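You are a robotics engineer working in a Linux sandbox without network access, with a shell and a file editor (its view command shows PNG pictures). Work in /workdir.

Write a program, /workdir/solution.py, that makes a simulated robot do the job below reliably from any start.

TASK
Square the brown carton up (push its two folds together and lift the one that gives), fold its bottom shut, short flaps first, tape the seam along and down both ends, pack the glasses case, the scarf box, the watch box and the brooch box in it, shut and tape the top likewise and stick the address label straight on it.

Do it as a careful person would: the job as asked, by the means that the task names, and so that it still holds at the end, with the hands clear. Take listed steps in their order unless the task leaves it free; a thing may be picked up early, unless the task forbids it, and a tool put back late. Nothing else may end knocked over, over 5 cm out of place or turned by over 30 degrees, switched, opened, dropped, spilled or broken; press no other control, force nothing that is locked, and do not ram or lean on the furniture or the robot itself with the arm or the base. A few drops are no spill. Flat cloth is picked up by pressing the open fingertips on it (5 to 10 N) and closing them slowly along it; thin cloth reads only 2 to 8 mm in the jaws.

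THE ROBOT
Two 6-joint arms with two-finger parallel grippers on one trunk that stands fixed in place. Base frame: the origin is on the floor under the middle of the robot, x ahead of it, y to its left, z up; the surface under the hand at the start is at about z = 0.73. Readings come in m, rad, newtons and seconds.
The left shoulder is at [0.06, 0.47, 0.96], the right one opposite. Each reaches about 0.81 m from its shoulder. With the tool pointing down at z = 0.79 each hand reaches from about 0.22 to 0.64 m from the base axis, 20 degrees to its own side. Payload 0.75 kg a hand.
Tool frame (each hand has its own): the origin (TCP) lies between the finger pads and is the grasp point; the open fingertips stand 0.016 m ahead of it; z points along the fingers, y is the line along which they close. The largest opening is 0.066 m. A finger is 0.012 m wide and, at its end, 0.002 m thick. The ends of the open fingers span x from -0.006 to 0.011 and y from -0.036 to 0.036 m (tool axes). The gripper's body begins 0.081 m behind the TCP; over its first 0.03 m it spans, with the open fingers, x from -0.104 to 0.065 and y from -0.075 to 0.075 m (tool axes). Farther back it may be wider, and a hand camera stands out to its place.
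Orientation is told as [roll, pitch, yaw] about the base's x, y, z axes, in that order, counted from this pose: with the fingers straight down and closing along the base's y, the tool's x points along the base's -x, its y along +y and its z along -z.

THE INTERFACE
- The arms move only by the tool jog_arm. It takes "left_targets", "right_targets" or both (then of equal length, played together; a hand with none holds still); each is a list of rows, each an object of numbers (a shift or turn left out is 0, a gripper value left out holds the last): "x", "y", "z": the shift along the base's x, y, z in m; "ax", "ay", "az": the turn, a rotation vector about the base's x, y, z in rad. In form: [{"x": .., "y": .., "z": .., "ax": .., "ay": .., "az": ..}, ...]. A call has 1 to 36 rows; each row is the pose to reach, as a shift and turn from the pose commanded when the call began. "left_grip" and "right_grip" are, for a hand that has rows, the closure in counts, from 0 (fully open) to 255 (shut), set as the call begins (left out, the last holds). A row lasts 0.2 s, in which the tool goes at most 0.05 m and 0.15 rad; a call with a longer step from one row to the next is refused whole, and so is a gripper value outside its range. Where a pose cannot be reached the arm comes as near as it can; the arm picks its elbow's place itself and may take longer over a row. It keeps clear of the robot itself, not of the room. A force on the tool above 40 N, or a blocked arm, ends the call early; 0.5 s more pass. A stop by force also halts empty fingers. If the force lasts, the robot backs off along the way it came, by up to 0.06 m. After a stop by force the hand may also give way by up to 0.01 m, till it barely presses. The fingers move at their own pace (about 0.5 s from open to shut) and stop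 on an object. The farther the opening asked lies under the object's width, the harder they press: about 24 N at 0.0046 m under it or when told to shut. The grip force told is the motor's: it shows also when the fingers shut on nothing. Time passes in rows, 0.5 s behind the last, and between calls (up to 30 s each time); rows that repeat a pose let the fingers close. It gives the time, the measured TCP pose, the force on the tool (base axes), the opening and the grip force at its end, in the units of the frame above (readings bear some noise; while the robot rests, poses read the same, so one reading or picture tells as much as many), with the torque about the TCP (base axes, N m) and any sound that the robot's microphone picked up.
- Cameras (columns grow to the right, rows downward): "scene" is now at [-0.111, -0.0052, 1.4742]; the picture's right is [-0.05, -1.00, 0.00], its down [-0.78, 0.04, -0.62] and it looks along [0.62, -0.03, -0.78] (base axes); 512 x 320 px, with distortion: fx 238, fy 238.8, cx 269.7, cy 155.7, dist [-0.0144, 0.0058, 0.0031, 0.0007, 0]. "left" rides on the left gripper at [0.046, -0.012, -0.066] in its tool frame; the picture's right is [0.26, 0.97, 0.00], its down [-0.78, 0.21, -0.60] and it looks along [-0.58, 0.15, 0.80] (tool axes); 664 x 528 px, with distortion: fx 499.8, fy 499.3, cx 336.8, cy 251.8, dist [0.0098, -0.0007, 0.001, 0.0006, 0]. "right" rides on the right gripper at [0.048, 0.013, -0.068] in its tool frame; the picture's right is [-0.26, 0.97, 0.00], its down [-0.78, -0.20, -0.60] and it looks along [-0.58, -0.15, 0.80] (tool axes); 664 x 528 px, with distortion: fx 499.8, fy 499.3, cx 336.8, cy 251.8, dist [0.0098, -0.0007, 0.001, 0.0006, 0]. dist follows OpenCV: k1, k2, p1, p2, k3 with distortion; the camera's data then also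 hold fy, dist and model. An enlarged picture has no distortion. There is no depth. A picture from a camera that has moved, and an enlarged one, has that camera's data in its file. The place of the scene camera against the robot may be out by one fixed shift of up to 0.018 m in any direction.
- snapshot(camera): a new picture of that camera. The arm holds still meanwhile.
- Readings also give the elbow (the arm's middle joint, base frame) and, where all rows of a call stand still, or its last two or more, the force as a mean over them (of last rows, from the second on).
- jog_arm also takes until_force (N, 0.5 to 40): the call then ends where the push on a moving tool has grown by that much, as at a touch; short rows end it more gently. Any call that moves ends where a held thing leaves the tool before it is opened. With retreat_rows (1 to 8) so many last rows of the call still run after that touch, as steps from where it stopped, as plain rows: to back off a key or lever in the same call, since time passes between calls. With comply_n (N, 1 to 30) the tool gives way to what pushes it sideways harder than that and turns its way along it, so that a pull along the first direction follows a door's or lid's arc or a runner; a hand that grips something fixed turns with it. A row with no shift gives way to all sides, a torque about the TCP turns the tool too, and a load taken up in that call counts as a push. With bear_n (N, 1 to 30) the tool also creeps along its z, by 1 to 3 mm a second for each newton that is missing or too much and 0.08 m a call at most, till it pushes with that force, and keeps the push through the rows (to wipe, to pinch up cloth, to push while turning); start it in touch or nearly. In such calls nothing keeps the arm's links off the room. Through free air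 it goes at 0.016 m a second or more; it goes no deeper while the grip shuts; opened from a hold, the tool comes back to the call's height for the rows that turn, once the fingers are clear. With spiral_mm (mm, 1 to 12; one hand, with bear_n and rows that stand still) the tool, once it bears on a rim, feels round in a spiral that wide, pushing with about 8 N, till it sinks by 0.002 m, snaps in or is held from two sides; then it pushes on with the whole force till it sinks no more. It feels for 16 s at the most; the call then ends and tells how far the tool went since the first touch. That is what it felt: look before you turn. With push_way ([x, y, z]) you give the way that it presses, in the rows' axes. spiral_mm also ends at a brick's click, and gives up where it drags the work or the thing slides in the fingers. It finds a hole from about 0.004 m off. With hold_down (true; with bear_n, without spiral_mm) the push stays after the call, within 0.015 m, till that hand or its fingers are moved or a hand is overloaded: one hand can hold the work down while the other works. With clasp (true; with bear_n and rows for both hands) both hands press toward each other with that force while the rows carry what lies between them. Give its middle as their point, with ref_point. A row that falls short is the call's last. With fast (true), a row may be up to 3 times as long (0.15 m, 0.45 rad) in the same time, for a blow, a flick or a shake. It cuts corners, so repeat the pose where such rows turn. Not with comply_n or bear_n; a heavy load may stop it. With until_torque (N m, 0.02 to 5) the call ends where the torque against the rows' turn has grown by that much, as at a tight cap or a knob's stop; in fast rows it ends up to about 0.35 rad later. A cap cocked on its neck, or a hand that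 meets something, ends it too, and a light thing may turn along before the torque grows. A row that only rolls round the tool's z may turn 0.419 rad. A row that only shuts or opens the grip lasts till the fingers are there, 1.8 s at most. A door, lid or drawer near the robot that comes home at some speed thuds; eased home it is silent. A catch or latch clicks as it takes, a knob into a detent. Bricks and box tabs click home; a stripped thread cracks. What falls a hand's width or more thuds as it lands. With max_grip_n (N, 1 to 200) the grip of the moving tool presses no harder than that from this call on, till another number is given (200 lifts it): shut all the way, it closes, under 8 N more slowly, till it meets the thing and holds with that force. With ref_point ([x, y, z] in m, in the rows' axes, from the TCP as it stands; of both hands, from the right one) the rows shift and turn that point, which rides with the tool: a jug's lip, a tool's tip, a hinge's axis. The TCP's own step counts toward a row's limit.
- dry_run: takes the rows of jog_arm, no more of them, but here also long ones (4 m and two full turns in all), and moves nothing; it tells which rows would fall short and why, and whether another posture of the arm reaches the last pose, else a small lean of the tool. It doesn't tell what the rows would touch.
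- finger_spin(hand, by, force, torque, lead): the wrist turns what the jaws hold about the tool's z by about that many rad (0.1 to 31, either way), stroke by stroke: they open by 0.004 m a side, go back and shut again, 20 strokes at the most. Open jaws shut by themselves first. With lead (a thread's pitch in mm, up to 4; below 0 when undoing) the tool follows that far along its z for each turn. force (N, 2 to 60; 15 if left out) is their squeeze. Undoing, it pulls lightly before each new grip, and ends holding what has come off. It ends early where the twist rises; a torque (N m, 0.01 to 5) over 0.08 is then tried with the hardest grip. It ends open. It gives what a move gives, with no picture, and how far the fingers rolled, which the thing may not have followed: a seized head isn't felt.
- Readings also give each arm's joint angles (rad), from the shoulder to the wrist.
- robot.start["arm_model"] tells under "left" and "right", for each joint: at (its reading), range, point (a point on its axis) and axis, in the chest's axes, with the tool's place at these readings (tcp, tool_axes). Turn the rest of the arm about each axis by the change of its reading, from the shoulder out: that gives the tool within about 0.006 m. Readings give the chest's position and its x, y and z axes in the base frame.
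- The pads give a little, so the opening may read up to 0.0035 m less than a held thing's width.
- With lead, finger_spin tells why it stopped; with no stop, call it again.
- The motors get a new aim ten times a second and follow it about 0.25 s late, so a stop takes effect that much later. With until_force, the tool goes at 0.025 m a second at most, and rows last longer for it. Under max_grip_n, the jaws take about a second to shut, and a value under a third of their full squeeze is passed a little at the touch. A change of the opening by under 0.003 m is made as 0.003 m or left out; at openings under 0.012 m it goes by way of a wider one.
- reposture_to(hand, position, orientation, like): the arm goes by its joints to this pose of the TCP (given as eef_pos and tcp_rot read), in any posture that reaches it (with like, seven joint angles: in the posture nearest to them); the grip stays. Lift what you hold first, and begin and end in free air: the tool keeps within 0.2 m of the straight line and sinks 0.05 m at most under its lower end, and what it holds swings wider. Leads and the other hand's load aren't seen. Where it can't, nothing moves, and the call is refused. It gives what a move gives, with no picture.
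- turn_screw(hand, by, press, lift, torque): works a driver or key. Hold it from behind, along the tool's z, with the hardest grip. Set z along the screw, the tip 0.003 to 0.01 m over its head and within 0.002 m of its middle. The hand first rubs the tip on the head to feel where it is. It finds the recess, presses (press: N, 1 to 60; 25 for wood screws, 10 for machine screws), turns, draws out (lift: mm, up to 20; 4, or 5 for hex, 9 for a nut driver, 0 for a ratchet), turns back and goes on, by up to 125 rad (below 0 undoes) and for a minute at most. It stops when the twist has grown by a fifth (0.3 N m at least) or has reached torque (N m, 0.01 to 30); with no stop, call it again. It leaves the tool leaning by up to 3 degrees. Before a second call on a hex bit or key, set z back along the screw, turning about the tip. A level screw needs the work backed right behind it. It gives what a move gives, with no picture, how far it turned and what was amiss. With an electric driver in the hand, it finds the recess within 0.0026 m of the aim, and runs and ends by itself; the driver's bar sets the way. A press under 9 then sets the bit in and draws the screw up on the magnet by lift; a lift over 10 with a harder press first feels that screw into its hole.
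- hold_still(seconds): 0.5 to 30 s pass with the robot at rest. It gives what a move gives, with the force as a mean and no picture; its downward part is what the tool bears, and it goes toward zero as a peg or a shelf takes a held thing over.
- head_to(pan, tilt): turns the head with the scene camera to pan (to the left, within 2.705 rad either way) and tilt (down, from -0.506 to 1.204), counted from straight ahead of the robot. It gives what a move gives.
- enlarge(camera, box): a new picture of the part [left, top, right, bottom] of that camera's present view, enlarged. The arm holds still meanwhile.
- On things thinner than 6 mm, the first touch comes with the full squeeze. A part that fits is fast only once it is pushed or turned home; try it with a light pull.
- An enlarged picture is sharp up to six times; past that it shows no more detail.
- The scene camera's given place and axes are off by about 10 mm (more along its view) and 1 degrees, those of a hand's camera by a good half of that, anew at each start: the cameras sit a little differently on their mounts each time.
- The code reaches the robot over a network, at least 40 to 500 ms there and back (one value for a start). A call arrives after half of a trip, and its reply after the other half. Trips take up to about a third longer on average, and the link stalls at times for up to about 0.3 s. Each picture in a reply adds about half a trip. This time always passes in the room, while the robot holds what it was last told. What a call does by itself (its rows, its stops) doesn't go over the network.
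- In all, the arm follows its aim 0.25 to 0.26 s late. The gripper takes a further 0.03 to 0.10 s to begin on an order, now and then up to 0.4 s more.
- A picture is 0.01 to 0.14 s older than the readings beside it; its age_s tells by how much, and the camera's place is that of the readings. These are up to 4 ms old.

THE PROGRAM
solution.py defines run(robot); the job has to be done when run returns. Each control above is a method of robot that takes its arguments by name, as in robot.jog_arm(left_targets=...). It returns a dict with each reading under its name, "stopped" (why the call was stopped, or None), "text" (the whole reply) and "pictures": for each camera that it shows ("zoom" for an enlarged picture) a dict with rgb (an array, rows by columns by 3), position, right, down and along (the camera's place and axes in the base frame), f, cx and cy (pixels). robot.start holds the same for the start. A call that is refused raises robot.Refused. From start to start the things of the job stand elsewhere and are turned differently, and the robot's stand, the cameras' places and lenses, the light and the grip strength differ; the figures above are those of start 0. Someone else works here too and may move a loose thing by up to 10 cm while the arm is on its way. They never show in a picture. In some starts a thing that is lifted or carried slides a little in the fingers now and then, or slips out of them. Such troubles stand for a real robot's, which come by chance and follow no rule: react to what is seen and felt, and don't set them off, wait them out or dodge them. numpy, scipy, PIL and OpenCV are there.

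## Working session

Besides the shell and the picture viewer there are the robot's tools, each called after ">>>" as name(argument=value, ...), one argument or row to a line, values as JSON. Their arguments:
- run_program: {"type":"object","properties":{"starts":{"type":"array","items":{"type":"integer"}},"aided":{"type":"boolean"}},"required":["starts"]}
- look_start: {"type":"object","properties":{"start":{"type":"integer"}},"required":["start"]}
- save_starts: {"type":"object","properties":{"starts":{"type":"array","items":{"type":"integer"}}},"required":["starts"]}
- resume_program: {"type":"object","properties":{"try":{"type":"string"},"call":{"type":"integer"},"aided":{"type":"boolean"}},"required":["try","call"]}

Start 0 reads:
time: 0.0
left_eef_pos: [0.3434, 0.0784, 0.9656]
left_tcp_rot: [0.014, 0.009, -0.004]
left_force: [0.4, -0.5, -1.1]
left_torque: [-0.01, -0.02, 0.02]
left_gripper_width: 0.066
left_grip_force: 0.0
left_joint angles: [0.944, 0.469, 0.0, 1.218, 0.0, 1.47, 0.941]
left_elbow: [0.1711, 0.317, 1.201]
right_eef_pos: [0.4521, -0.2666, 0.9778]
right_tcp_rot: [-0.009, 0.014, 0.003]
right_force: [-0.9, 0.2, -0.5]
right_torque: [0.02, -0.05, 0.0]
right_gripper_width: 0.066
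right_grip_force: 0.1
right_joint angles: [0.478, 0.312, 0.0, 1.424, -0.002, 1.422, 0.475]
right_elbow: [0.192, -0.4009, 1.227]
chest position: [-0.0003, -0.0001, 0.96]
chest axes: [[1.0, 0.0004, 0.0], [-0.0004, 1.0, 0.0], [0.0, 0.0, 1.0]]
head pan, tilt: [-0.054, 0.899]
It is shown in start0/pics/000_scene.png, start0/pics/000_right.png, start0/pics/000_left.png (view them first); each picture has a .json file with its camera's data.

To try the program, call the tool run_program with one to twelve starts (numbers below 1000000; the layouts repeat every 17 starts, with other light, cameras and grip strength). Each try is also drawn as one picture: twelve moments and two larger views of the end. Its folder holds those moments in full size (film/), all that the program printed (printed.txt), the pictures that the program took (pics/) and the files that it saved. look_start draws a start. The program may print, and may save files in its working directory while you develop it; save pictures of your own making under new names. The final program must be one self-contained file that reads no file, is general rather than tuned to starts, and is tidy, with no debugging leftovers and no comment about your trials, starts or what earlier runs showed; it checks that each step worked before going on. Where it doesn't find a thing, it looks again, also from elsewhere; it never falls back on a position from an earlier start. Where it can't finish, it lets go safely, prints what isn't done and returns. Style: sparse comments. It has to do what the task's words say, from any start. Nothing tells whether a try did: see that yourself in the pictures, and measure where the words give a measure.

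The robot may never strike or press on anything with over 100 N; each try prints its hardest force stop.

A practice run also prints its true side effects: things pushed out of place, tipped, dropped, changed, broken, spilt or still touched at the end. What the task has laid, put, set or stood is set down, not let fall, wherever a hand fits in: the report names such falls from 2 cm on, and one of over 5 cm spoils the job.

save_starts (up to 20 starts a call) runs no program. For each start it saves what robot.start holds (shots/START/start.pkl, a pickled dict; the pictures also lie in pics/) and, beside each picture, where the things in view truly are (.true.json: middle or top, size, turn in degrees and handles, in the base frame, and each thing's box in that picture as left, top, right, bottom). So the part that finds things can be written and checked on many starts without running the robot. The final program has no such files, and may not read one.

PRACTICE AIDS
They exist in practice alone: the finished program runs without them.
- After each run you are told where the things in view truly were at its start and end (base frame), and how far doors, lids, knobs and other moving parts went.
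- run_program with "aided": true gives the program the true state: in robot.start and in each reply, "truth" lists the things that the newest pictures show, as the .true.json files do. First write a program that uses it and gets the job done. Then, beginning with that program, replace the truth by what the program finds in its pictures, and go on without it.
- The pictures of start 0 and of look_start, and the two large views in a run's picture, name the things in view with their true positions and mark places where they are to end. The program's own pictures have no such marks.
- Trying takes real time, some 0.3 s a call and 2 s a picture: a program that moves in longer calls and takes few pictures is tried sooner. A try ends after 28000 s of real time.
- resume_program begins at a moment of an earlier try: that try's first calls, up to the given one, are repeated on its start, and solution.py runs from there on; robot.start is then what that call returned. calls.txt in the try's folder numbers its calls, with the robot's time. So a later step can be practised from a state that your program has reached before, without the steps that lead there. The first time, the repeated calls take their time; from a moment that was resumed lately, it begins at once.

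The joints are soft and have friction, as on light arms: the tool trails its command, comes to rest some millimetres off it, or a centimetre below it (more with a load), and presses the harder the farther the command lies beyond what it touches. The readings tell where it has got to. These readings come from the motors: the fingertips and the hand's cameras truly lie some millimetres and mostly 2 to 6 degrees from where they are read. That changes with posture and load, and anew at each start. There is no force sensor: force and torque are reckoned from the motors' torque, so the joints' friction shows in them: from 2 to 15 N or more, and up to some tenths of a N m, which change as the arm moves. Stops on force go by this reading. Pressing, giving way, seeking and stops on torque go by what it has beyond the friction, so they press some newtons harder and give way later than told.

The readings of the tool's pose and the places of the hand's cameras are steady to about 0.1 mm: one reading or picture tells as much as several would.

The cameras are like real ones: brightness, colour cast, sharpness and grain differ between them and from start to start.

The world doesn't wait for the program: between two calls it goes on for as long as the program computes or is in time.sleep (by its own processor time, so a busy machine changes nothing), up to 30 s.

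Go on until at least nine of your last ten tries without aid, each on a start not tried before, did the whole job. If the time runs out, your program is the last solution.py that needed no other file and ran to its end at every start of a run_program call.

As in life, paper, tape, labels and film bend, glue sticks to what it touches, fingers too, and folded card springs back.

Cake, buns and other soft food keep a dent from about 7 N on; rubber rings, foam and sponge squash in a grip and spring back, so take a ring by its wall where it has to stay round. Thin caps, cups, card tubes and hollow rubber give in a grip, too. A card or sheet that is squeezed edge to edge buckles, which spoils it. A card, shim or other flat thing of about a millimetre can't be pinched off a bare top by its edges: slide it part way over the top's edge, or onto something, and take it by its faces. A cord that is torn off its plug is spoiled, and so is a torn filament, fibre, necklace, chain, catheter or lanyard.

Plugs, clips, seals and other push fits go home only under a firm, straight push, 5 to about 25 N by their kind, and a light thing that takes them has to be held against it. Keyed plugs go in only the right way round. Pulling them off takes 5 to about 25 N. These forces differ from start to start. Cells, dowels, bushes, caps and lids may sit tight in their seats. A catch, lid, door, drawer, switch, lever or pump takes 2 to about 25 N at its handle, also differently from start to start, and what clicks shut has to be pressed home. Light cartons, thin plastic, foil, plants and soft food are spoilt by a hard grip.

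```bash
cd /workdir; ls -laR . | head -50; cat start0/pics/*.json; nproc; free -g; python3 -c "import numpy, scipy, cv2, PIL; print(numpy.__version__, scipy.__version__, cv2.__version__, PIL.__version__)"; python3 --version
```

```text
.:
total 16
drwxr-xr-x  4 agent agent 4096 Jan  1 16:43 .
drwxr-xr-x 22 root  root  4096 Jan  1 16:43 ..
drwxr-xr-x  2 agent agent 4096 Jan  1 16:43 pics
drwxr-xr-x  3 agent agent 4096 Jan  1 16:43 start0

./pics:
total 8
drwxr-xr-x 2 agent agent 4096 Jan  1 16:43 .
drwxr-xr-x 4 agent agent 4096 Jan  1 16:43 ..

./start0:
total 12
drwxr-xr-x 3 agent agent 4096 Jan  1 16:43 .
drwxr-xr-x 4 agent agent 4096 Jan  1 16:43 ..
drwxr-xr-x 2 agent agent 4096 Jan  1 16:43 pics

./start0/pics:
total 1188
drwxr-xr-x 2 agent agent   4096 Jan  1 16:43 .
drwxr-xr-x 3 agent agent   4096 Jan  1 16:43 ..
-rw-r--r-- 1 agent agent    275 Jan  1  1970 000_left.json
-rw-r--r-- 1 agent agent 421625 Jan  1  1970 000_left.png
-rw-r--r-- 1 agent agent    277 Jan  1  1970 000_right.json
-rw-r--r-- 1 agent agent 519982 Jan  1  1970 000_right.png
-rw-r--r-- 1 agent agent    275 Jan  1  1970 000_scene.json
-rw-r--r-- 1 agent agent 252803 Jan  1  1970 000_scene.png
{"position": [0.2994, 0.0657, 1.0319], "right": [-0.2515, 0.9677, 0.0152], "down": [0.7814, 0.1938, 0.5932], "along": [0.5711, 0.1611, -0.8049], "f": 499.8, "cx": 336.8, "cy": 251.8, "fy": 499.3, "dist": [0.0098, -0.0007, 0.001, 0.0006, 0], "model": "radial", "age_s": 0.051}{"position": [0.4049, -0.2533, 1.0469], "right": [0.2524, 0.9675, -0.012], "down": [0.7843, -0.1974, 0.5882], "along": [0.5667, -0.1579, -0.8086], "f": 499.8, "cx": 336.8, "cy": 251.8, "fy": 499.3, "dist": [0.0098, -0.0007, 0.001, 0.0006, 0], "model": "radial", "age_s": 0.043}{"position": [-0.111, -0.0052, 1.4742], "right": [-0.053, -0.9986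, 0.0], "down": [-0.7817, 0.0415, -0.6222], "along": [0.6213, -0.033, -0.7828], "f": 238.0, "cx": 269.7, "cy": 155.7, "fy": 238.8, "dist": [-0.0144, 0.0058, 0.0031, 0.0007, 0], "model": "radial", "age_s": 0.03}2
               total        used        free      shared  buff/cache   available
Mem:               3           0           3           0           0           3
Swap:              0           0           0
2.3.5 1.16.1 4.12.0 12.3.0
Python 3.13.15
```

View /workdir/start0/pics/000_scene.png

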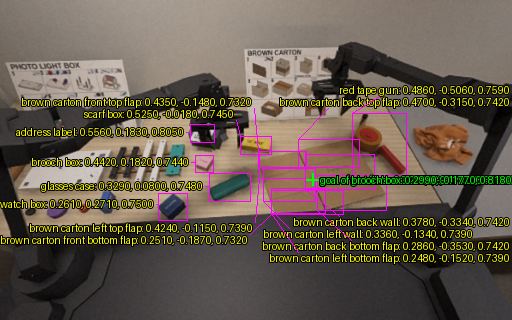

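View /workdir/start0/pics/000_right.png

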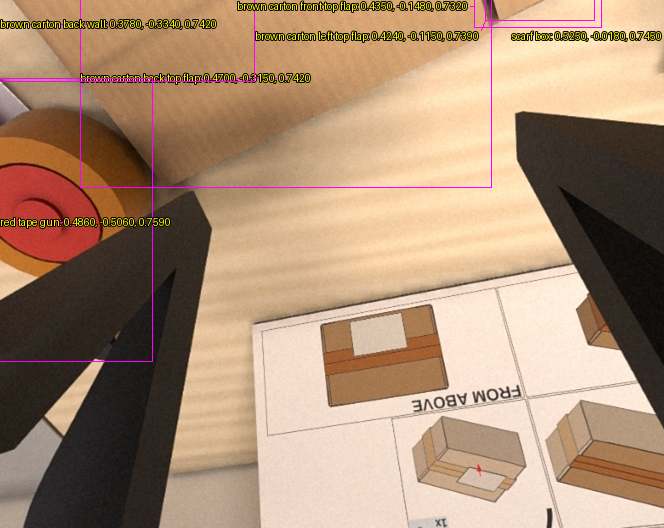

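View /workdir/start0/pics/000_left.png

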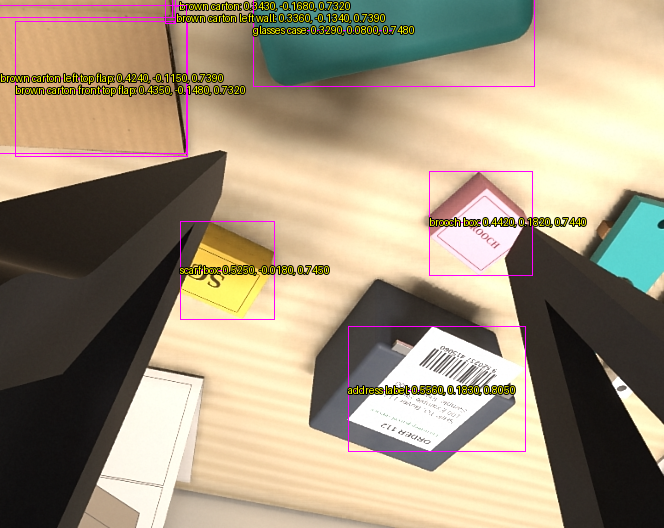

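>>> save_starts(
  starts=[0,1,2,3,4,5,6,7,8,9,10,11,12,13,14,15,16],
)

```text
shots/0: start.pkl, pics/000_scene.true.json, pics/000_right.true.json, pics/000_left.true.json
shots/1: start.pkl, pics/000_scene.true.json, pics/000_right.true.json, pics/000_left.true.json
shots/2: start.pkl, pics/000_scene.true.json, pics/000_right.true.json, pics/000_left.true.json
shots/3: start.pkl, pics/000_scene.true.json, pics/000_right.true.json, pics/000_left.true.json
shots/4: start.pkl, pics/000_scene.true.json, pics/000_right.true.json, pics/000_left.true.json
shots/5: start.pkl, pics/000_scene.true.json, pics/000_right.true.json, pics/000_left.true.json
shots/6: start.pkl, pics/000_scene.true.json, pics/000_right.true.json, pics/000_left.true.json
shots/7: start.pkl, pics/000_scene.true.json, pics/000_right.true.json, pics/000_left.true.json
shots/8: start.pkl, pics/000_scene.true.json, pics/000_right.true.json, pics/000_left.true.json
shots/9: start.pkl, pics/000_scene.true.json, pics/000_right.true.json, pics/000_left.true.json
shots/10: start.pkl, pics/000_scene.true.json, pics/000_right.true.json, pics/000_left.true.json
shots/11: start.pkl, pics/000_scene.true.json, pics/000_right.true.json, pics/000_left.true.json
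shots/12: start.pkl, pics/000_scene.true.json, pics/000_right.true.json, pics/000_left.true.json
shots/13: start.pkl, pics/000_scene.true.json, pics/000_right.true.json, pics/000_left.true.json
shots/14: start.pkl, pics/000_scene.true.json, pics/000_right.true.json, pics/000_left.true.json
shots/15: start.pkl, pics/000_scene.true.json, pics/000_right.true.json, pics/000_left.true.json
shots/16: start.pkl, pics/000_scene.true.json, pics/000_right.true.json, pics/000_left.true.json
```

>>> look_start(
  start=1,
)

```text
time: 0.0
left_eef_pos: [0.2738, 0.0918, 1.0629]
left_tcp_rot: [0.014, 0.009, -0.003]
left_force: [0.5, -0.6, 0.1]
left_torque: [0.01, 0.0, 0.0]
left_gripper_width: 0.066
left_grip_force: 0.1
left_joint angles: [1.056, 0.278, 0.0, 1.192, 0.0, 1.689, 1.052]
left_elbow: [0.1291, 0.349, 1.232]
right_eef_pos: [0.387, -0.2317, 0.9728]
right_tcp_rot: [-0.009, 0.011, 0.005]
right_force: [0.4, -0.2, 0.6]
right_torque: [0.02, -0.02, -0.01]
right_gripper_width: 0.066
right_grip_force: 0.0
right_joint angles: [0.63, 0.192, 0.0, 1.616, 0.0, 1.349, 0.625]
right_elbow: [0.1538, -0.402, 1.243]
chest position: [-0.0001, 0.0, 0.9599]
chest axes: [[1.0, 0.0004, 0.0], [-0.0004, 1.0, 0.0], [0.0, 0.0, 1.0]]
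head pan, tilt: [-0.127, 1.021]
pictures: runs/002_start1/pics/000_scene.png, runs/002_start1/pics/000_right.png, runs/002_start1/pics/000_left.png
```

```bash
cd /workdir; python3 -c "
import json,pickle
d=json.load(open('shots/0/pics/000_scene.true.json'))
print(type(d))
for t in (d if isinstance(d,list) else d.items()): print(t)
s=pickle.load(open('shots/0/start.pkl','rb'))
for k,v in s.items():
    if k=='pictures': print(k,{a:{x:(y.shape if hasattr(y,'shape') else y) for x,y in b.items()} for a,b in v.items()})
    else: print(k,v)
"
```

```text
<class 'dict'>
('time_s', 0.0)
('things', [{'name': 'brown carton', 'centre': [0.343, -0.168, 0.732], 'size': [0.24, 0.101, 0.004], 'yaw': -78.0, 'tilt': 0, 'foot_top_z': [0.73, 0.733]}, {'name': 'glasses case', 'centre': [0.329, 0.08, 0.748], 'size': [0.145, 0.05, 0.036], 'yaw': -64.0, 'tilt': 0, 'foot_top_z': [0.73, 0.766], 'box': [209, 173, 250, 201]}, {'name': 'brown carton inside', 'top': [0.299, -0.177, 0.818], 'size': [0.228, 0.158], 'yaw': -78.0}, {'name': 'scarf box', 'centre': [0.525, -0.018, 0.745], 'size': [0.125, 0.052, 0.03], 'yaw': -105.0, 'tilt': 0, 'foot_top_z': [0.73, 0.76], 'box': [240, 136, 271, 154]}, {'name': 'watch box', 'centre': [0.261, 0.271, 0.75], 'size': [0.066, 0.054, 0.04], 'yaw': 139.0, 'tilt': 0, 'foot_top_z': [0.73, 0.77], 'box': [158, 193, 187, 220]}, {'name': 'brooch box', 'centre': [0.442, 0.182, 0.744], 'size': [0.05, 0.05, 0.028], 'yaw': 65.0, 'tilt': 0, 'foot_top_z': [0.73, 0.758], 'box': [195, 155, 213, 172]}, {'name': 'address label', 'centre': [0.556, 0.183, 0.805], 'size': [0.076, 0.114, 0.0], 'yaw': -104.0, 'tilt': 0, 'foot_top_z': [0.804, 0.806], 'box': [190, 124, 214, 142]}, {'name': 'brown carton back top flap', 'centre': [0.47, -0.315, 0.742], 'handles': [[0.504, -0.307, 0.742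]], 'moves': 'turns', 'axis': [-0.21, 0.98, 0.0], 'pivot': [0.428, -0.324, 0.742], 'now': 0.0, 'shut_open': [90.0, 0.0], 'box': [298, 139, 359, 167]}, {'name': 'brown carton back wall', 'centre': [0.378, -0.334, 0.742], 'moves': 'turns', 'axis': [-0.98, -0.21, 0.0], 'pivot': [0.403, -0.451, 0.74], 'now': 178.0, 'shut_open': [90.0, 0.0], 'box': [305, 154, 374, 189]}, {'name': 'brown carton front top flap', 'centre': [0.435, -0.148, 0.732], 'handles': [[0.469, -0.141, 0.732]], 'moves': 'turns', 'axis': [0.21, -0.98, 0.0], 'pivot': [0.392, -0.157, 0.732], 'now': 0.0, 'shut_open': [90.0, 0.0], 'box': [258, 151, 306, 167]}, {'name': 'brown carton left top flap', 'centre': [0.424, -0.115, 0.739], 'handles': [[0.458, -0.108, 0.739]], 'moves': 'turns', 'axis': [-0.21, 0.98, -0.03], 'pivot': [0.381, -0.124, 0.739], 'now': 0.0, 'shut_open': [90.0, 0.0], 'box': [259, 151, 305, 178]}, {'name': 'brown carton left wall', 'centre': [0.336, -0.134, 0.739], 'moves': 'turns', 'axis': [-0.98, -0.21, 0.0], 'pivot': [0.353, -0.217, 0.74], 'now': 2.0, 'shut_open': [90.0, 0.0], 'box': [263, 168, 315, 201]}, {'name': 'brown carton back bottom flap', 'centre': [0.286, -0.353, 0.742], 'handles': [[0.26, -0.399, 0.742]], 'moves': 'turns', 'axis': [0.21, -0.98, 0.0], 'pivot': [0.328, -0.345, 0.742], 'now': 0.0, 'shut_open': [90.0, 0.0], 'box': [317, 175, 386, 210]}, {'name': 'red tape gun', 'centre': [0.486, -0.506, 0.759], 'size': [0.307, 0.125, 0.058], 'yaw': 17.0, 'tilt': 0, 'foot_top_z': [0.73, 0.788], 'handles': [[0.402, -0.55, 0.759]], 'box': [352, 113, 406, 175]}, {'name': 'brown carton front bottom flap', 'centre': [0.251, -0.187, 0.732], 'handles': [[0.209, -0.156, 0.732]], 'moves': 'turns', 'axis': [-0.21, 0.98, 0.0], 'pivot': [0.293, -0.178, 0.732], 'now': 0.0, 'shut_open': [90.0, 0.0],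 'box': [271, 190, 343, 214]}, {'name': 'brown carton left bottom flap', 'centre': [0.248, -0.152, 0.739], 'handles': [[0.219, -0.186, 0.74]], 'moves': 'turns', 'axis': [0.21, -0.98, 0.03], 'pivot': [0.29, -0.143, 0.739], 'now': 0.0, 'shut_open': [90.0, 0.0], 'box': [271, 188, 325, 213]}])
stopped None
text time: 0.0
left_eef_pos: [0.3434, 0.0784, 0.9656]
left_tcp_rot: [0.014, 0.009, -0.004]
left_force: [0.4, -0.5, -1.1]
left_torque: [-0.01, -0.02, 0.02]
left_gripper_width: 0.066
left_grip_force: 0.0
left_joint angles: [0.944, 0.469, 0.0, 1.218, 0.0, 1.47, 0.941]
left_elbow: [0.1711, 0.317, 1.201]
right_eef_pos: [0.4521, -0.2666, 0.9778]
right_tcp_rot: [-0.009, 0.014, 0.003]
right_force: [-0.9, 0.2, -0.5]
right_torque: [0.02, -0.05, 0.0]
right_gripper_width: 0.066
right_grip_force: 0.1
right_joint angles: [0.478, 0.312, 0.0, 1.424, -0.002, 1.422, 0.475]
right_elbow: [0.192, -0.4009, 1.227]
chest position: [-0.0003, -0.0001, 0.96]
chest axes: [[1.0, 0.0004, 0.0], [-0.0004, 1.0, 0.0], [0.0, 0.0, 1.0]]
head pan, tilt: [-0.054, 0.899]
time 0.0
left_eef_pos [0.3434, 0.0784, 0.9656]
left_tcp_rot [0.014, 0.009, -0.004]
left_force [0.4, -0.5, -1.1]
left_torque [-0.01, -0.02, 0.02]
left_gripper_width 0.066
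left_grip_force 0.0
left_joint angles [0.944, 0.469, 0.0, 1.218, 0.0, 1.47, 0.941]
left_elbow [0.1711, 0.317, 1.201]
right_eef_pos [0.4521, -0.2666, 0.9778]
right_tcp_rot [-0.009, 0.014, 0.003]
right_force [-0.9, 0.2, -0.5]
right_torque [0.02, -0.05, 0.0]
right_gripper_width 0.066
right_grip_force 0.1
right_joint angles [0.478, 0.312, 0.0, 1.424, -0.002, 1.422, 0.475]
right_elbow [0.192, -0.4009, 1.227]
chest position [-0.0003, -0.0001, 0.96]
chest axes [[1.0, 0.0004, 0.0], [-0.0004, 1.0, 0.0], [0.0, 0.0, 1.0]]
head pan, tilt [-0.054, 0.899]
pictures {'scene': {'position': (3,), 'right': (3,), 'down': (3,), 'along': (3,), 'f': 238.0, 'cx': 269.7, 'cy': 155.7, 'fy': 238.8, 'dist': (5,), 'model': 'radial', 'age_s': 0.03, 'rgb': (320, 512, 3)}, 'right': {'position': (3,), 'right': (3,), 'down': (3,), 'along': (3,), 'f': 499.8, 'cx': 336.8, 'cy': 251.8, 'fy': 499.3, 'dist': (5,), 'model': 'radial', 'age_s': 0.043, 'rgb': (528, 664, 3)}, 'left': {'position': (3,), 'right': (3,), 'down': (3,), 'along': (3,), 'f': 499.8, 'cx': 336.8, 'cy': 251.8, 'fy': 499.3, 'dist': (5,), 'model': 'radial', 'age_s': 0.051, 'rgb': (528, 664, 3)}}
arm_model {'left': {'at': [0.94475, 0.46984, 0.0, 1.21807, -0.00052, 1.47044, 0.94003], 'range': [[-3.05433, 3.05433], [-1.81514, 1.22173], [0.0, 0.0], [0.03491, 3.10669], [-3.05433, 3.05433], [-1.8326, 2.19911], [-3.05433, 3.05433]], 'point': [[0.06, 0.47, -0.048], [0.06, 0.47, 0.0], [0.06, 0.47, 0.0], [0.1707, 0.3169, 0.2405], [0.2871, 0.1559, 0.2171], [0.3453, 0.0755, 0.2055], [0.3443, 0.0769, 0.1007]], 'axis': [[0.0, 0.0, -1.0], [0.8104, 0.5859, 0.0], [0.0, 0.0, 0.0], [0.8104, 0.5859, 0.0], [-0.5819, 0.8048, 0.1169], [0.8104, 0.5859, 0.0005], [0.0095, -0.0139, 0.9999]], 'slides': [False, False, False, False, False, False, False], 'tcp': [0.3435, 0.0782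, 0.0057], 'tool_axes': [[-1.0, 0.004, 0.0087], [0.0041, 0.9999, 0.0139], [-0.0087, 0.0139, -0.9999]]}, 'right': {'at': [0.47892, 0.31294, 0.0, 1.42419, -0.00087, 1.42157, 0.47438], 'range': [[-3.05433, 3.05433], [-1.81514, 1.22173], [0.0, 0.0], [0.03491, 3.10669], [-3.05433, 3.05433], [-1.8326, 2.19911], [-3.05433, 3.05433]], 'point': [[0.06, -0.47, -0.048], [0.06, -0.47, 0.0], [0.06, -0.47, 0.0], [0.1922, -0.4013, 0.2671], [0.3673, -0.3104, 0.234], [0.4548, -0.265, 0.2174], [0.4533, -0.2659, 0.1127]], 'axis': [[0.0, 0.0, 1.0], [-0.4608, 0.8875, 0.0], [0.0, 0.0, 0.0], [-0.4608, 0.8875, 0.0], [0.8752, 0.4545, -0.1656], [-0.461, 0.8874, -0.0009], [-0.0148, -0.0087, -0.9999]], 'slides': [False, False, False, False, False, False, False], 'tcp': [0.4519, -0.2667, 0.0177], 'tool_axes': [[-0.9999, -0.0039, 0.0141], [-0.004, 1.0, -0.0087], [-0.014, -0.0087, -0.9999]]}}
```

View /workdir/runs/002_start1/pics/000_scene.png

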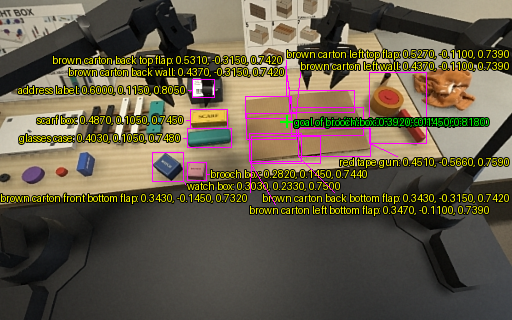

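```bash
cd /workdir; mkdir -p dev v; cat > dev/overview.py <<'E'
import json,pickle,numpy as np
from PIL import Image, ImageDraw
for g in range(3):
    W=Image.new('RGB',(1024+512,640+0))
    for j,i in enumerate(range(g*6,min(17,g*6+6))):
        s=pickle.load(open(f'shots/{i}/start.pkl','rb'))
        im=Image.fromarray(s['pictures']['scene']['rgb']); ImageDraw.Draw(im).text((5,300),str(i),fill=(255,255,0))
        W.paste(im,((j%3)*512,(j//3)*320))
    W.save(f'v/ov{g}.png')
for i in range(17):
    th={}
    for c in ['scene','left','right']:
        for t in json.load(open(f'shots/{i}/pics/000_{c}.true.json'))['things']: th[t['name']]=t
    print('---',i)
    for n,t in th.items():
        if 'size' in t: print('  ',n,t.get('centre',t.get('top')),t['size'],t['yaw'],t.get('handles',''))
E
python3 dev/overview.py
```

```text
--- 0
   brown carton [0.343, -0.168, 0.732] [0.24, 0.101, 0.004] -78.0 
   glasses case [0.329, 0.08, 0.748] [0.145, 0.05, 0.036] -64.0 
   brown carton inside [0.299, -0.177, 0.818] [0.228, 0.158] -78.0 
   scarf box [0.525, -0.018, 0.745] [0.125, 0.052, 0.03] -105.0 
   watch box [0.261, 0.271, 0.75] [0.066, 0.054, 0.04] 139.0 
   brooch box [0.442, 0.182, 0.744] [0.05, 0.05, 0.028] 65.0 
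   address label [0.556, 0.183, 0.805] [0.076, 0.114, 0.0] -104.0 
   red tape gun [0.486, -0.506, 0.759] [0.307, 0.125, 0.058] 17.0 [[0.402, -0.55, 0.759]]
--- 1
   brown carton [0.437, -0.145, 0.732] [0.24, 0.101, 0.004] -90.0 
   glasses case [0.403, 0.105, 0.748] [0.145, 0.05, 0.036] -89.0 
   brown carton inside [0.392, -0.145, 0.818] [0.228, 0.158] -90.0 
   scarf box [0.487, 0.105, 0.745] [0.125, 0.052, 0.03] -92.0 
   watch box [0.303, 0.233, 0.75] [0.066, 0.054, 0.04] -132.0 
   brooch box [0.282, 0.145, 0.744] [0.05, 0.05, 0.028] -100.0 
   address label [0.6, 0.115, 0.805] [0.076, 0.114, 0.0] -90.0 
   red tape gun [0.451, -0.566, 0.759] [0.307, 0.125, 0.058] 10.0 [[0.362, -0.599, 0.759]]
--- 2
   brown carton [0.438, -0.085, 0.732] [0.24, 0.101, 0.004] -83.0 
   glasses case [0.472, 0.186, 0.748] [0.145, 0.05, 0.036] -87.0 
   brown carton inside [0.393, -0.09, 0.818] [0.228, 0.158] -83.0 
   scarf box [0.594, 0.141, 0.745] [0.125, 0.052, 0.03] 84.0 
   watch box [0.358, 0.124, 0.75] [0.066, 0.054, 0.04] -149.0 
   brooch box [0.435, 0.317, 0.744] [0.05, 0.05, 0.028] -166.0 
   address label [0.686, 0.183, 0.805] [0.076, 0.114, 0.0] -101.0 
   phone bridge [0.567, 0.345, 0.747] [0.048, 0.146, 0.01] -90.0 
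--- 3
   brown carton [0.487, -0.145, 0.732] [0.24, 0.101, 0.004] -90.0 
   glasses case [0.453, 0.105, 0.748] [0.145, 0.05, 0.036] -89.0 
   brown carton inside [0.442, -0.145, 0.818] [0.228, 0.158] -90.0 
   scarf box [0.537, 0.105, 0.745] [0.125, 0.052, 0.03] -92.0 
   watch box [0.367, 0.055, 0.75] [0.066, 0.054, 0.04] -88.0 
   brooch box [0.39, 0.233, 0.744] [0.05, 0.05, 0.028] 113.0 
   address label [0.65, 0.115, 0.805] [0.076, 0.114, 0.0] -90.0 
   phone bridge [0.567, 0.295, 0.747] [0.048, 0.146, 0.01] -90.0 
   light bar [0.567, 0.359, 0.752] [0.202, 0.022, 0.02] 0.0 
--- 4
   brown carton [0.379, -0.094, 0.732] [0.24, 0.101, 0.004] -95.0 
   glasses case [0.4, 0.134, 0.748] [0.145, 0.05, 0.036] -91.0 
   brown carton inside [0.335, -0.09, 0.818] [0.228, 0.158] -95.0 
   scarf box [0.497, 0.223, 0.745] [0.125, 0.052, 0.03] 97.0 
   watch box [0.313, 0.092, 0.75] [0.066, 0.054, 0.04] -47.0 
   brooch box [0.367, 0.29, 0.744] [0.05, 0.05, 0.028] 105.0 
   address label [0.609, 0.095, 0.805] [0.076, 0.114, 0.0] -60.0 
   phone bridge [0.517, 0.345, 0.747] [0.048, 0.146, 0.01] -90.0 
--- 5
   brown carton [0.487, -0.145, 0.732] [0.24, 0.101, 0.004] -90.0 
   glasses case [0.453, 0.105, 0.748] [0.145, 0.05, 0.036] -89.0 
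   brown carton inside [0.442, -0.145, 0.818] [0.228, 0.158] -90.0 
   scarf box [0.537, 0.105, 0.745] [0.125, 0.052, 0.03] -92.0 
   watch box [0.367, 0.055, 0.75] [0.066, 0.054, 0.04] -88.0 
   brooch box [0.369, 0.221, 0.744] [0.05, 0.05, 0.028] -39.0 
   address label [0.65, 0.115, 0.805] [0.076, 0.114, 0.0] -90.0 
   phone bridge [0.567, 0.295, 0.747] [0.048, 0.146, 0.01] -90.0 
--- 6
   brown carton [0.487, -0.145, 0.732] [0.24, 0.101, 0.004] -90.0 
   glasses case [0.453, 0.105, 0.748] [0.145, 0.05, 0.036] -89.0 
   brown carton inside [0.442, -0.145, 0.818] [0.228, 0.158] -90.0 
   scarf box [0.554, 0.086, 0.745] [0.125, 0.052, 0.03] -89.0 
   watch box [0.367, 0.055, 0.75] [0.066, 0.054, 0.04] -88.0 
   brooch box [0.336, 0.226, 0.744] [0.05, 0.05, 0.028] 38.0 
   address label [0.65, 0.115, 0.805] [0.076, 0.114, 0.0] -90.0 
   phone bridge [0.567, 0.295, 0.747] [0.048, 0.146, 0.01] -90.0 
--- 7
   glasses case [0.357, 0.092, 0.748] [0.145, 0.05, 0.036] -89.0 
   brown carton inside [0.258, -0.192, 0.818] [0.228, 0.158] -76.0 
   scarf box [0.433, 0.111, 0.745] [0.125, 0.052, 0.03] -85.0 
   watch box [0.274, 0.158, 0.75] [0.066, 0.054, 0.04] 4.0 
   brooch box [0.34, 0.301, 0.744] [0.05, 0.05, 0.028] -82.0 
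   address label [0.531, 0.078, 0.805] [0.076, 0.114, 0.0] -76.0 
   label feeder [0.556, 0.084, 0.767] [0.12, 0.118, 0.075] -76.0 
   phone bridge [0.467, 0.295, 0.747] [0.048, 0.146, 0.01] -90.0 
   light bar [0.467, 0.359, 0.752] [0.202, 0.022, 0.02] 0.0 
--- 8
   brown carton [0.487, -0.145, 0.732] [0.24, 0.101, 0.004] -90.0 
   glasses case [0.451, 0.083, 0.748] [0.145, 0.05, 0.036] 80.0 
   brown carton inside [0.442, -0.145, 0.818] [0.228, 0.158] -90.0 
   scarf box [0.565, 0.132, 0.745] [0.125, 0.052, 0.03] 87.0 
   watch box [0.367, 0.055, 0.75] [0.066, 0.054, 0.04] -88.0 
   brooch box [0.34, 0.246, 0.744] [0.05, 0.05, 0.028] -116.0 
   address label [0.65, 0.115, 0.805] [0.076, 0.114, 0.0] -90.0 
   phone bridge [0.567, 0.295, 0.747] [0.048, 0.146, 0.01] -90.0 
--- 9
   brown carton [0.421, -0.106, 0.732] [0.24, 0.101, 0.004] -63.0 
   glasses case [0.422, 0.194, 0.748] [0.145, 0.05, 0.036] -94.0 
   brown carton inside [0.381, -0.126, 0.818] [0.228, 0.158] -63.0 
   scarf box [0.526, 0.178, 0.745] [0.125, 0.052, 0.03] 94.0 
   watch box [0.317, 0.079, 0.75] [0.066, 0.054, 0.04] 25.0 
   brooch box [0.319, 0.221, 0.744] [0.05, 0.05, 0.028] -66.0 
   address label [0.616, 0.109, 0.805] [0.076, 0.114, 0.0] -83.0 
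   phone bridge [0.517, 0.345, 0.747] [0.048, 0.146, 0.01] -90.0 
--- 10
   brown carton [0.474, -0.123, 0.732] [0.24, 0.101, 0.004] -88.0 
   glasses case [0.405, 0.118, 0.748] [0.145, 0.05, 0.036] -89.0 
   brown carton inside [0.43, -0.125, 0.818] [0.228, 0.158] -88.0 
   scarf box [0.506, 0.125, 0.745] [0.125, 0.052, 0.03] -87.0 
   watch box [0.312, 0.147, 0.75] [0.066, 0.054, 0.04] -97.0 
   brooch box [0.47, 0.269, 0.744] [0.05, 0.05, 0.028] 126.0 
   address label [0.632, 0.178, 0.805] [0.076, 0.114, 0.0] -73.0 
   phone bridge [0.517, 0.345, 0.747] [0.048, 0.146, 0.01] -90.0 
--- 11
   brown carton [0.487, -0.145, 0.732] [0.24, 0.101, 0.004] -90.0 
   glasses case [0.448, 0.16, 0.748] [0.145, 0.05, 0.036] 99.0 
   brown carton inside [0.442, -0.145, 0.818] [0.228, 0.158] -90.0 
   scarf box [0.549, 0.12, 0.745] [0.125, 0.052, 0.03] -71.0 
   watch box [0.34, 0.099, 0.75] [0.066, 0.054, 0.04] -162.0 
   brooch box [0.35, 0.181, 0.744] [0.05, 0.05, 0.028] 118.0 
   address label [0.65, 0.115, 0.805] [0.076, 0.114, 0.0] -90.0 
--- 12
   brown carton [0.526, -0.181, 0.732] [0.24, 0.101, 0.004] -92.0 
   glasses case [0.4, 0.048, 0.748] [0.145, 0.05, 0.036] -96.0 
   brown carton inside [0.481, -0.18, 0.818] [0.228, 0.158] -92.0 
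   scarf box [0.484, 0.027, 0.745] [0.125, 0.052, 0.03] -84.0 
   watch box [0.38, 0.186, 0.75] [0.066, 0.054, 0.04] -165.0 
   brooch box [0.299, 0.089, 0.744] [0.05, 0.05, 0.028] -105.0 
   address label [0.593, 0.072, 0.805] [0.076, 0.114, 0.0] -73.0 
   phone bridge [0.517, 0.245, 0.747] [0.048, 0.146, 0.01] -90.0 
   label feeder [0.618, 0.08, 0.767] [0.12, 0.118, 0.075] -73.0 
--- 13
   brown carton [0.479, -0.192, 0.732] [0.24, 0.101, 0.004] -76.0 
   glasses case [0.482, 0.044, 0.748] [0.145, 0.05, 0.036] -85.0 
   brown carton inside [0.436, -0.203, 0.818] [0.228, 0.158] -76.0 
   scarf box [0.558, 0.075, 0.745] [0.125, 0.052, 0.03] -90.0 
   watch box [0.37, 0.037, 0.75] [0.066, 0.054, 0.04] 113.0 
   brooch box [0.414, 0.268, 0.744] [0.05, 0.05, 0.028] 5.0 
   address label [0.659, 0.137, 0.805] [0.076, 0.114, 0.0] -87.0 
   purple turntable [0.382, 0.655, 0.739] [0.054, 0.054, 0.018] -90.0 
   slotted post [0.467, 0.89, 0.817] [0.02, 0.02, 0.162] -90.0 
   battery pack [0.392, 0.49, 0.753] [0.022, 0.062, 0.046] -86.0 
--- 14
   brown carton [0.446, -0.089, 0.732] [0.24, 0.101, 0.004] -91.0 
   glasses case [0.403, 0.155, 0.748] [0.145, 0.05, 0.036] -89.0 
   brown carton inside [0.402, -0.088, 0.818] [0.228, 0.158] -91.0 
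   scarf box [0.5, 0.124, 0.745] [0.125, 0.052, 0.03] -100.0 
   watch box [0.316, 0.108, 0.75] [0.066, 0.054, 0.04] 19.0 
   brooch box [0.373, 0.298, 0.744] [0.05, 0.05, 0.028] 133.0 
   address label [0.637, 0.143, 0.805] [0.076, 0.114, 0.0] -112.0 
   phone bridge [0.517, 0.345, 0.747] [0.048, 0.146, 0.01] -90.0 
--- 15
   brown carton [0.487, -0.145, 0.732] [0.24, 0.101, 0.004] -90.0 
   glasses case [0.453, 0.105, 0.748] [0.145, 0.05, 0.036] -89.0 
   brown carton inside [0.442, -0.145, 0.818] [0.228, 0.158] -90.0 
   scarf box [0.55, 0.125, 0.745] [0.125, 0.052, 0.03] 77.0 
   watch box [0.379, 0.24, 0.75] [0.066, 0.054, 0.04] 13.0 
   brooch box [0.364, 0.044, 0.744] [0.05, 0.05, 0.028] -54.0 
   address label [0.65, 0.115, 0.805] [0.076, 0.114, 0.0] -90.0 
   purple turntable [0.382, 0.655, 0.739] [0.054, 0.054, 0.018] -90.0 
   slotted post [0.527, 0.89, 0.817] [0.02, 0.02, 0.162] -90.0 
   battery pack [0.392, 0.49, 0.753] [0.022, 0.062, 0.046] -86.0 
--- 16
   brown carton [0.487, -0.145, 0.732] [0.24, 0.101, 0.004] -90.0 
   glasses case [0.426, 0.251, 0.748] [0.145, 0.05, 0.036] -81.0 
   brown carton inside [0.442, -0.145, 0.818] [0.228, 0.158] -90.0 
   scarf box [0.557, 0.106, 0.745] [0.125, 0.052, 0.03] 91.0 
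   watch box [0.367, 0.055, 0.75] [0.066, 0.054, 0.04] -88.0 
   brooch box [0.339, 0.245, 0.744] [0.05, 0.05, 0.028] 41.0 
   address label [0.65, 0.115, 0.805] [0.076, 0.114, 0.0] -90.0 
   phone bridge [0.567, 0.295, 0.747] [0.048, 0.146, 0.01] -90.0 
   label feeder [0.676, 0.115, 0.767] [0.12, 0.118, 0.075] -90.0 
```

View /workdir/v/ov0.png

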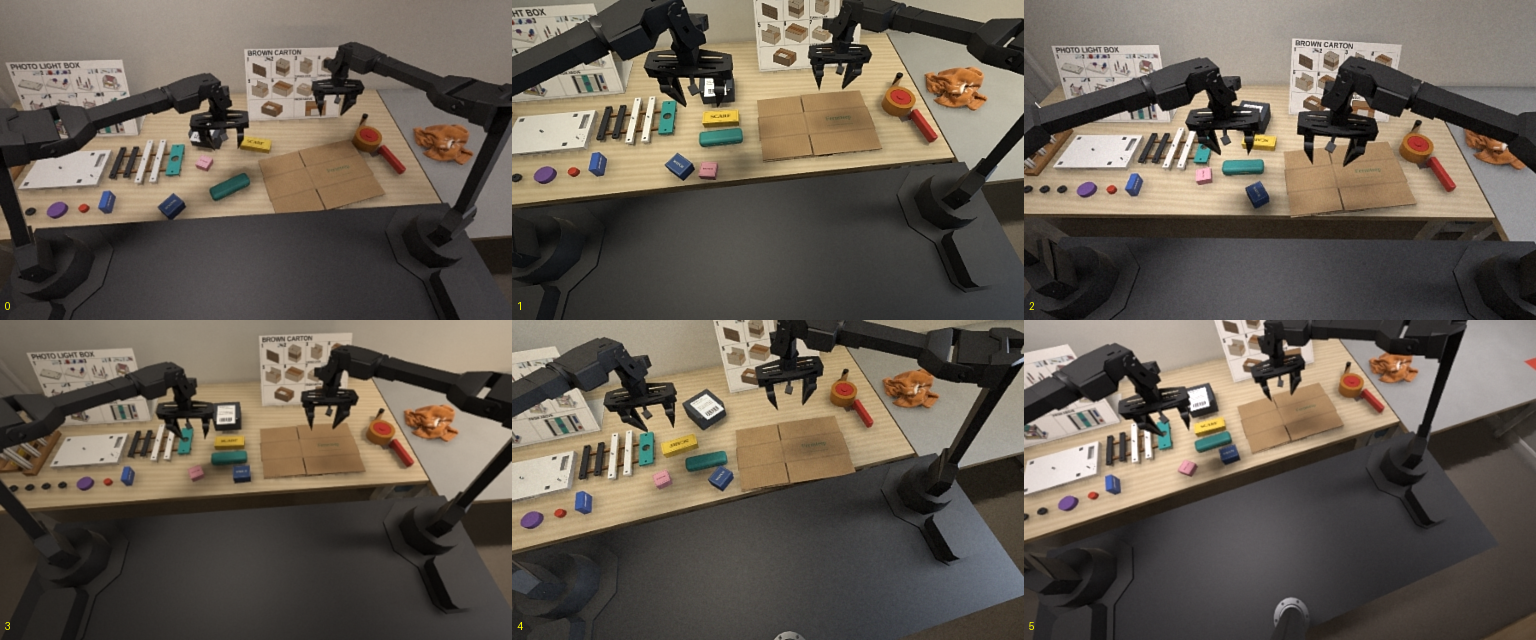

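View /workdir/v/ov1.png

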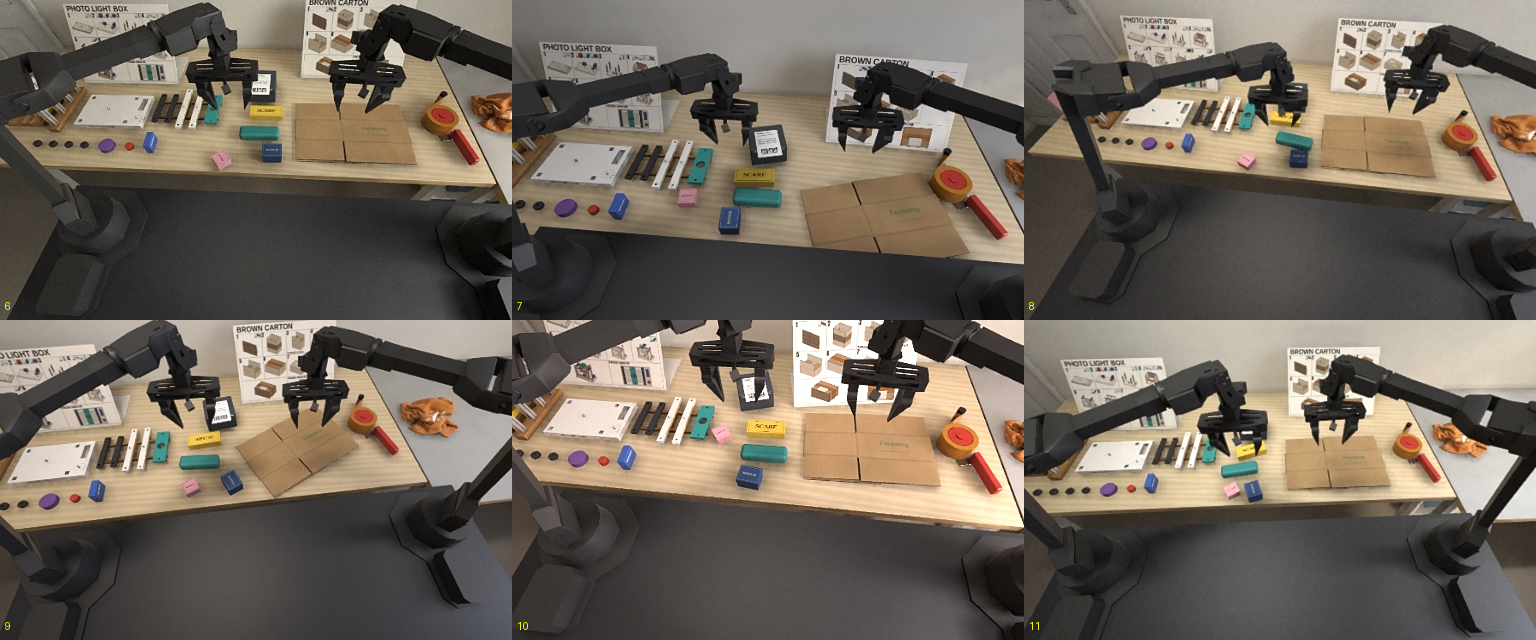

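View /workdir/v/ov2.png

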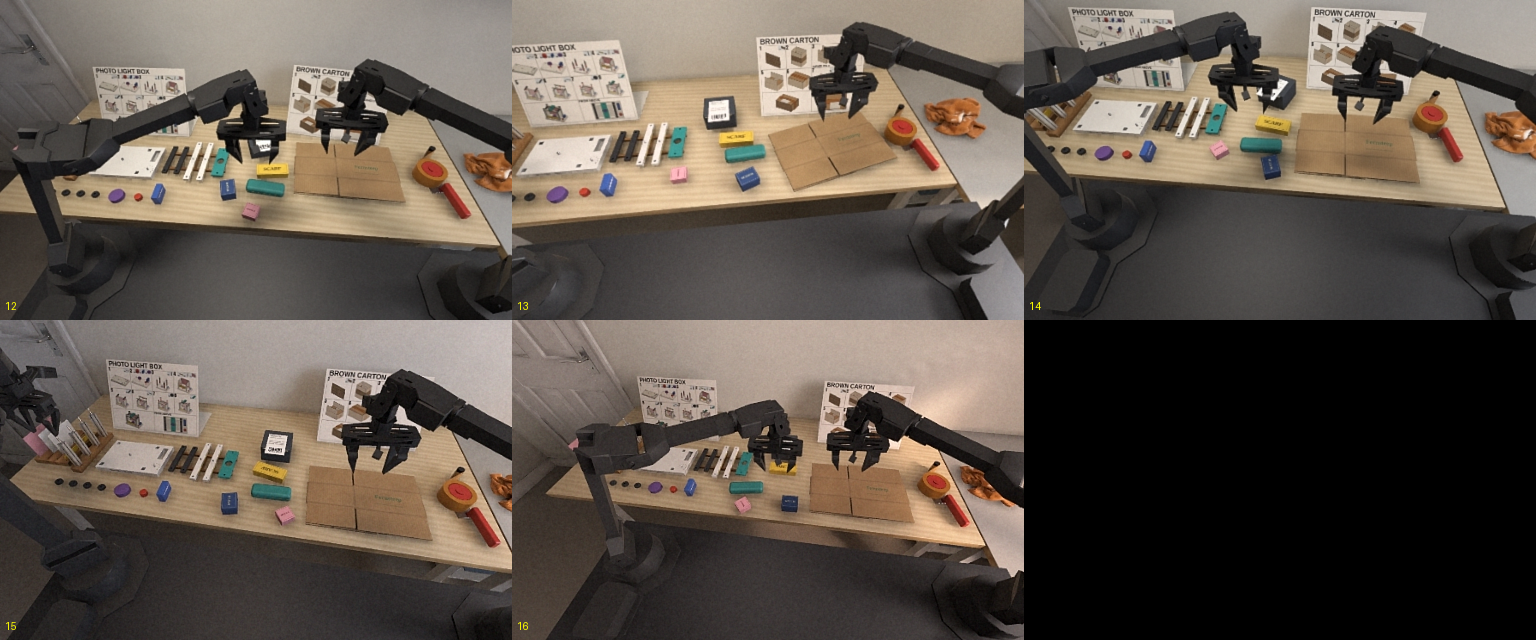

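```bash
cd /workdir; cat > solution.py <<'E'
import numpy as np, os, sys, pickle, time
from scipy.spatial.transform import Rotation as Ro
R0=np.diag([-1.,1,-1])
def run(robot):
    print(os.getcwd(), os.listdir('.'), sys.version, os.path.exists('/workdir/dev'))
    print([a for a in dir(robot) if not a.startswith('_')])
    for t in robot.start.get('truth',[]): print(t)
    n=8
    r=robot.jog_arm(left_targets=[dict(x=0,y=0.25*(i+1)/n,z=0.08*(i+1)/n) for i in range(n)], right_targets=[dict(x=-0.02*(i+1)/n,y=-0.28*(i+1)/n,z=0.1*(i+1)/n) for i in range(n)])
    print(r['text'], r['pictures'].keys())
    r=robot.head_to(pan=-0.2,tilt=0.8)
    print(r['text'], r['pictures'].keys())
    r=robot.snapshot(camera='scene')
    print(r['text'], r['pictures'].keys())
    p=r['pictures']['scene']
    def box(P,w,h):
        d=np.array(P)-p['position']; u=p['cx']+p['f']*d@p['right']/(d@p['along']); v=p['cy']+p['f']*d@p['down']/(d@p['along'])
        return [int(u-w/2),int(v-h/2),int(u+w/2),int(v+h/2)]
    for P,w,h in [((0.75,-0.22,0.85),130,100),((0.44,-0.22,0.74),160,110),((0.45,-0.57,0.76),110,100),((0.6,0.115,0.8),80,60)]:
        r=robot.enlarge(camera='scene',box=box(P,w,h))
        print(r['text'], {k:(v.shape if hasattr(v,'shape') and v.ndim>1 else v) for k,v in r['pictures']['zoom'].items()})
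    for c in ['left','right']:
        robot.snapshot(camera=c)
E

```

```text
(no output)
```

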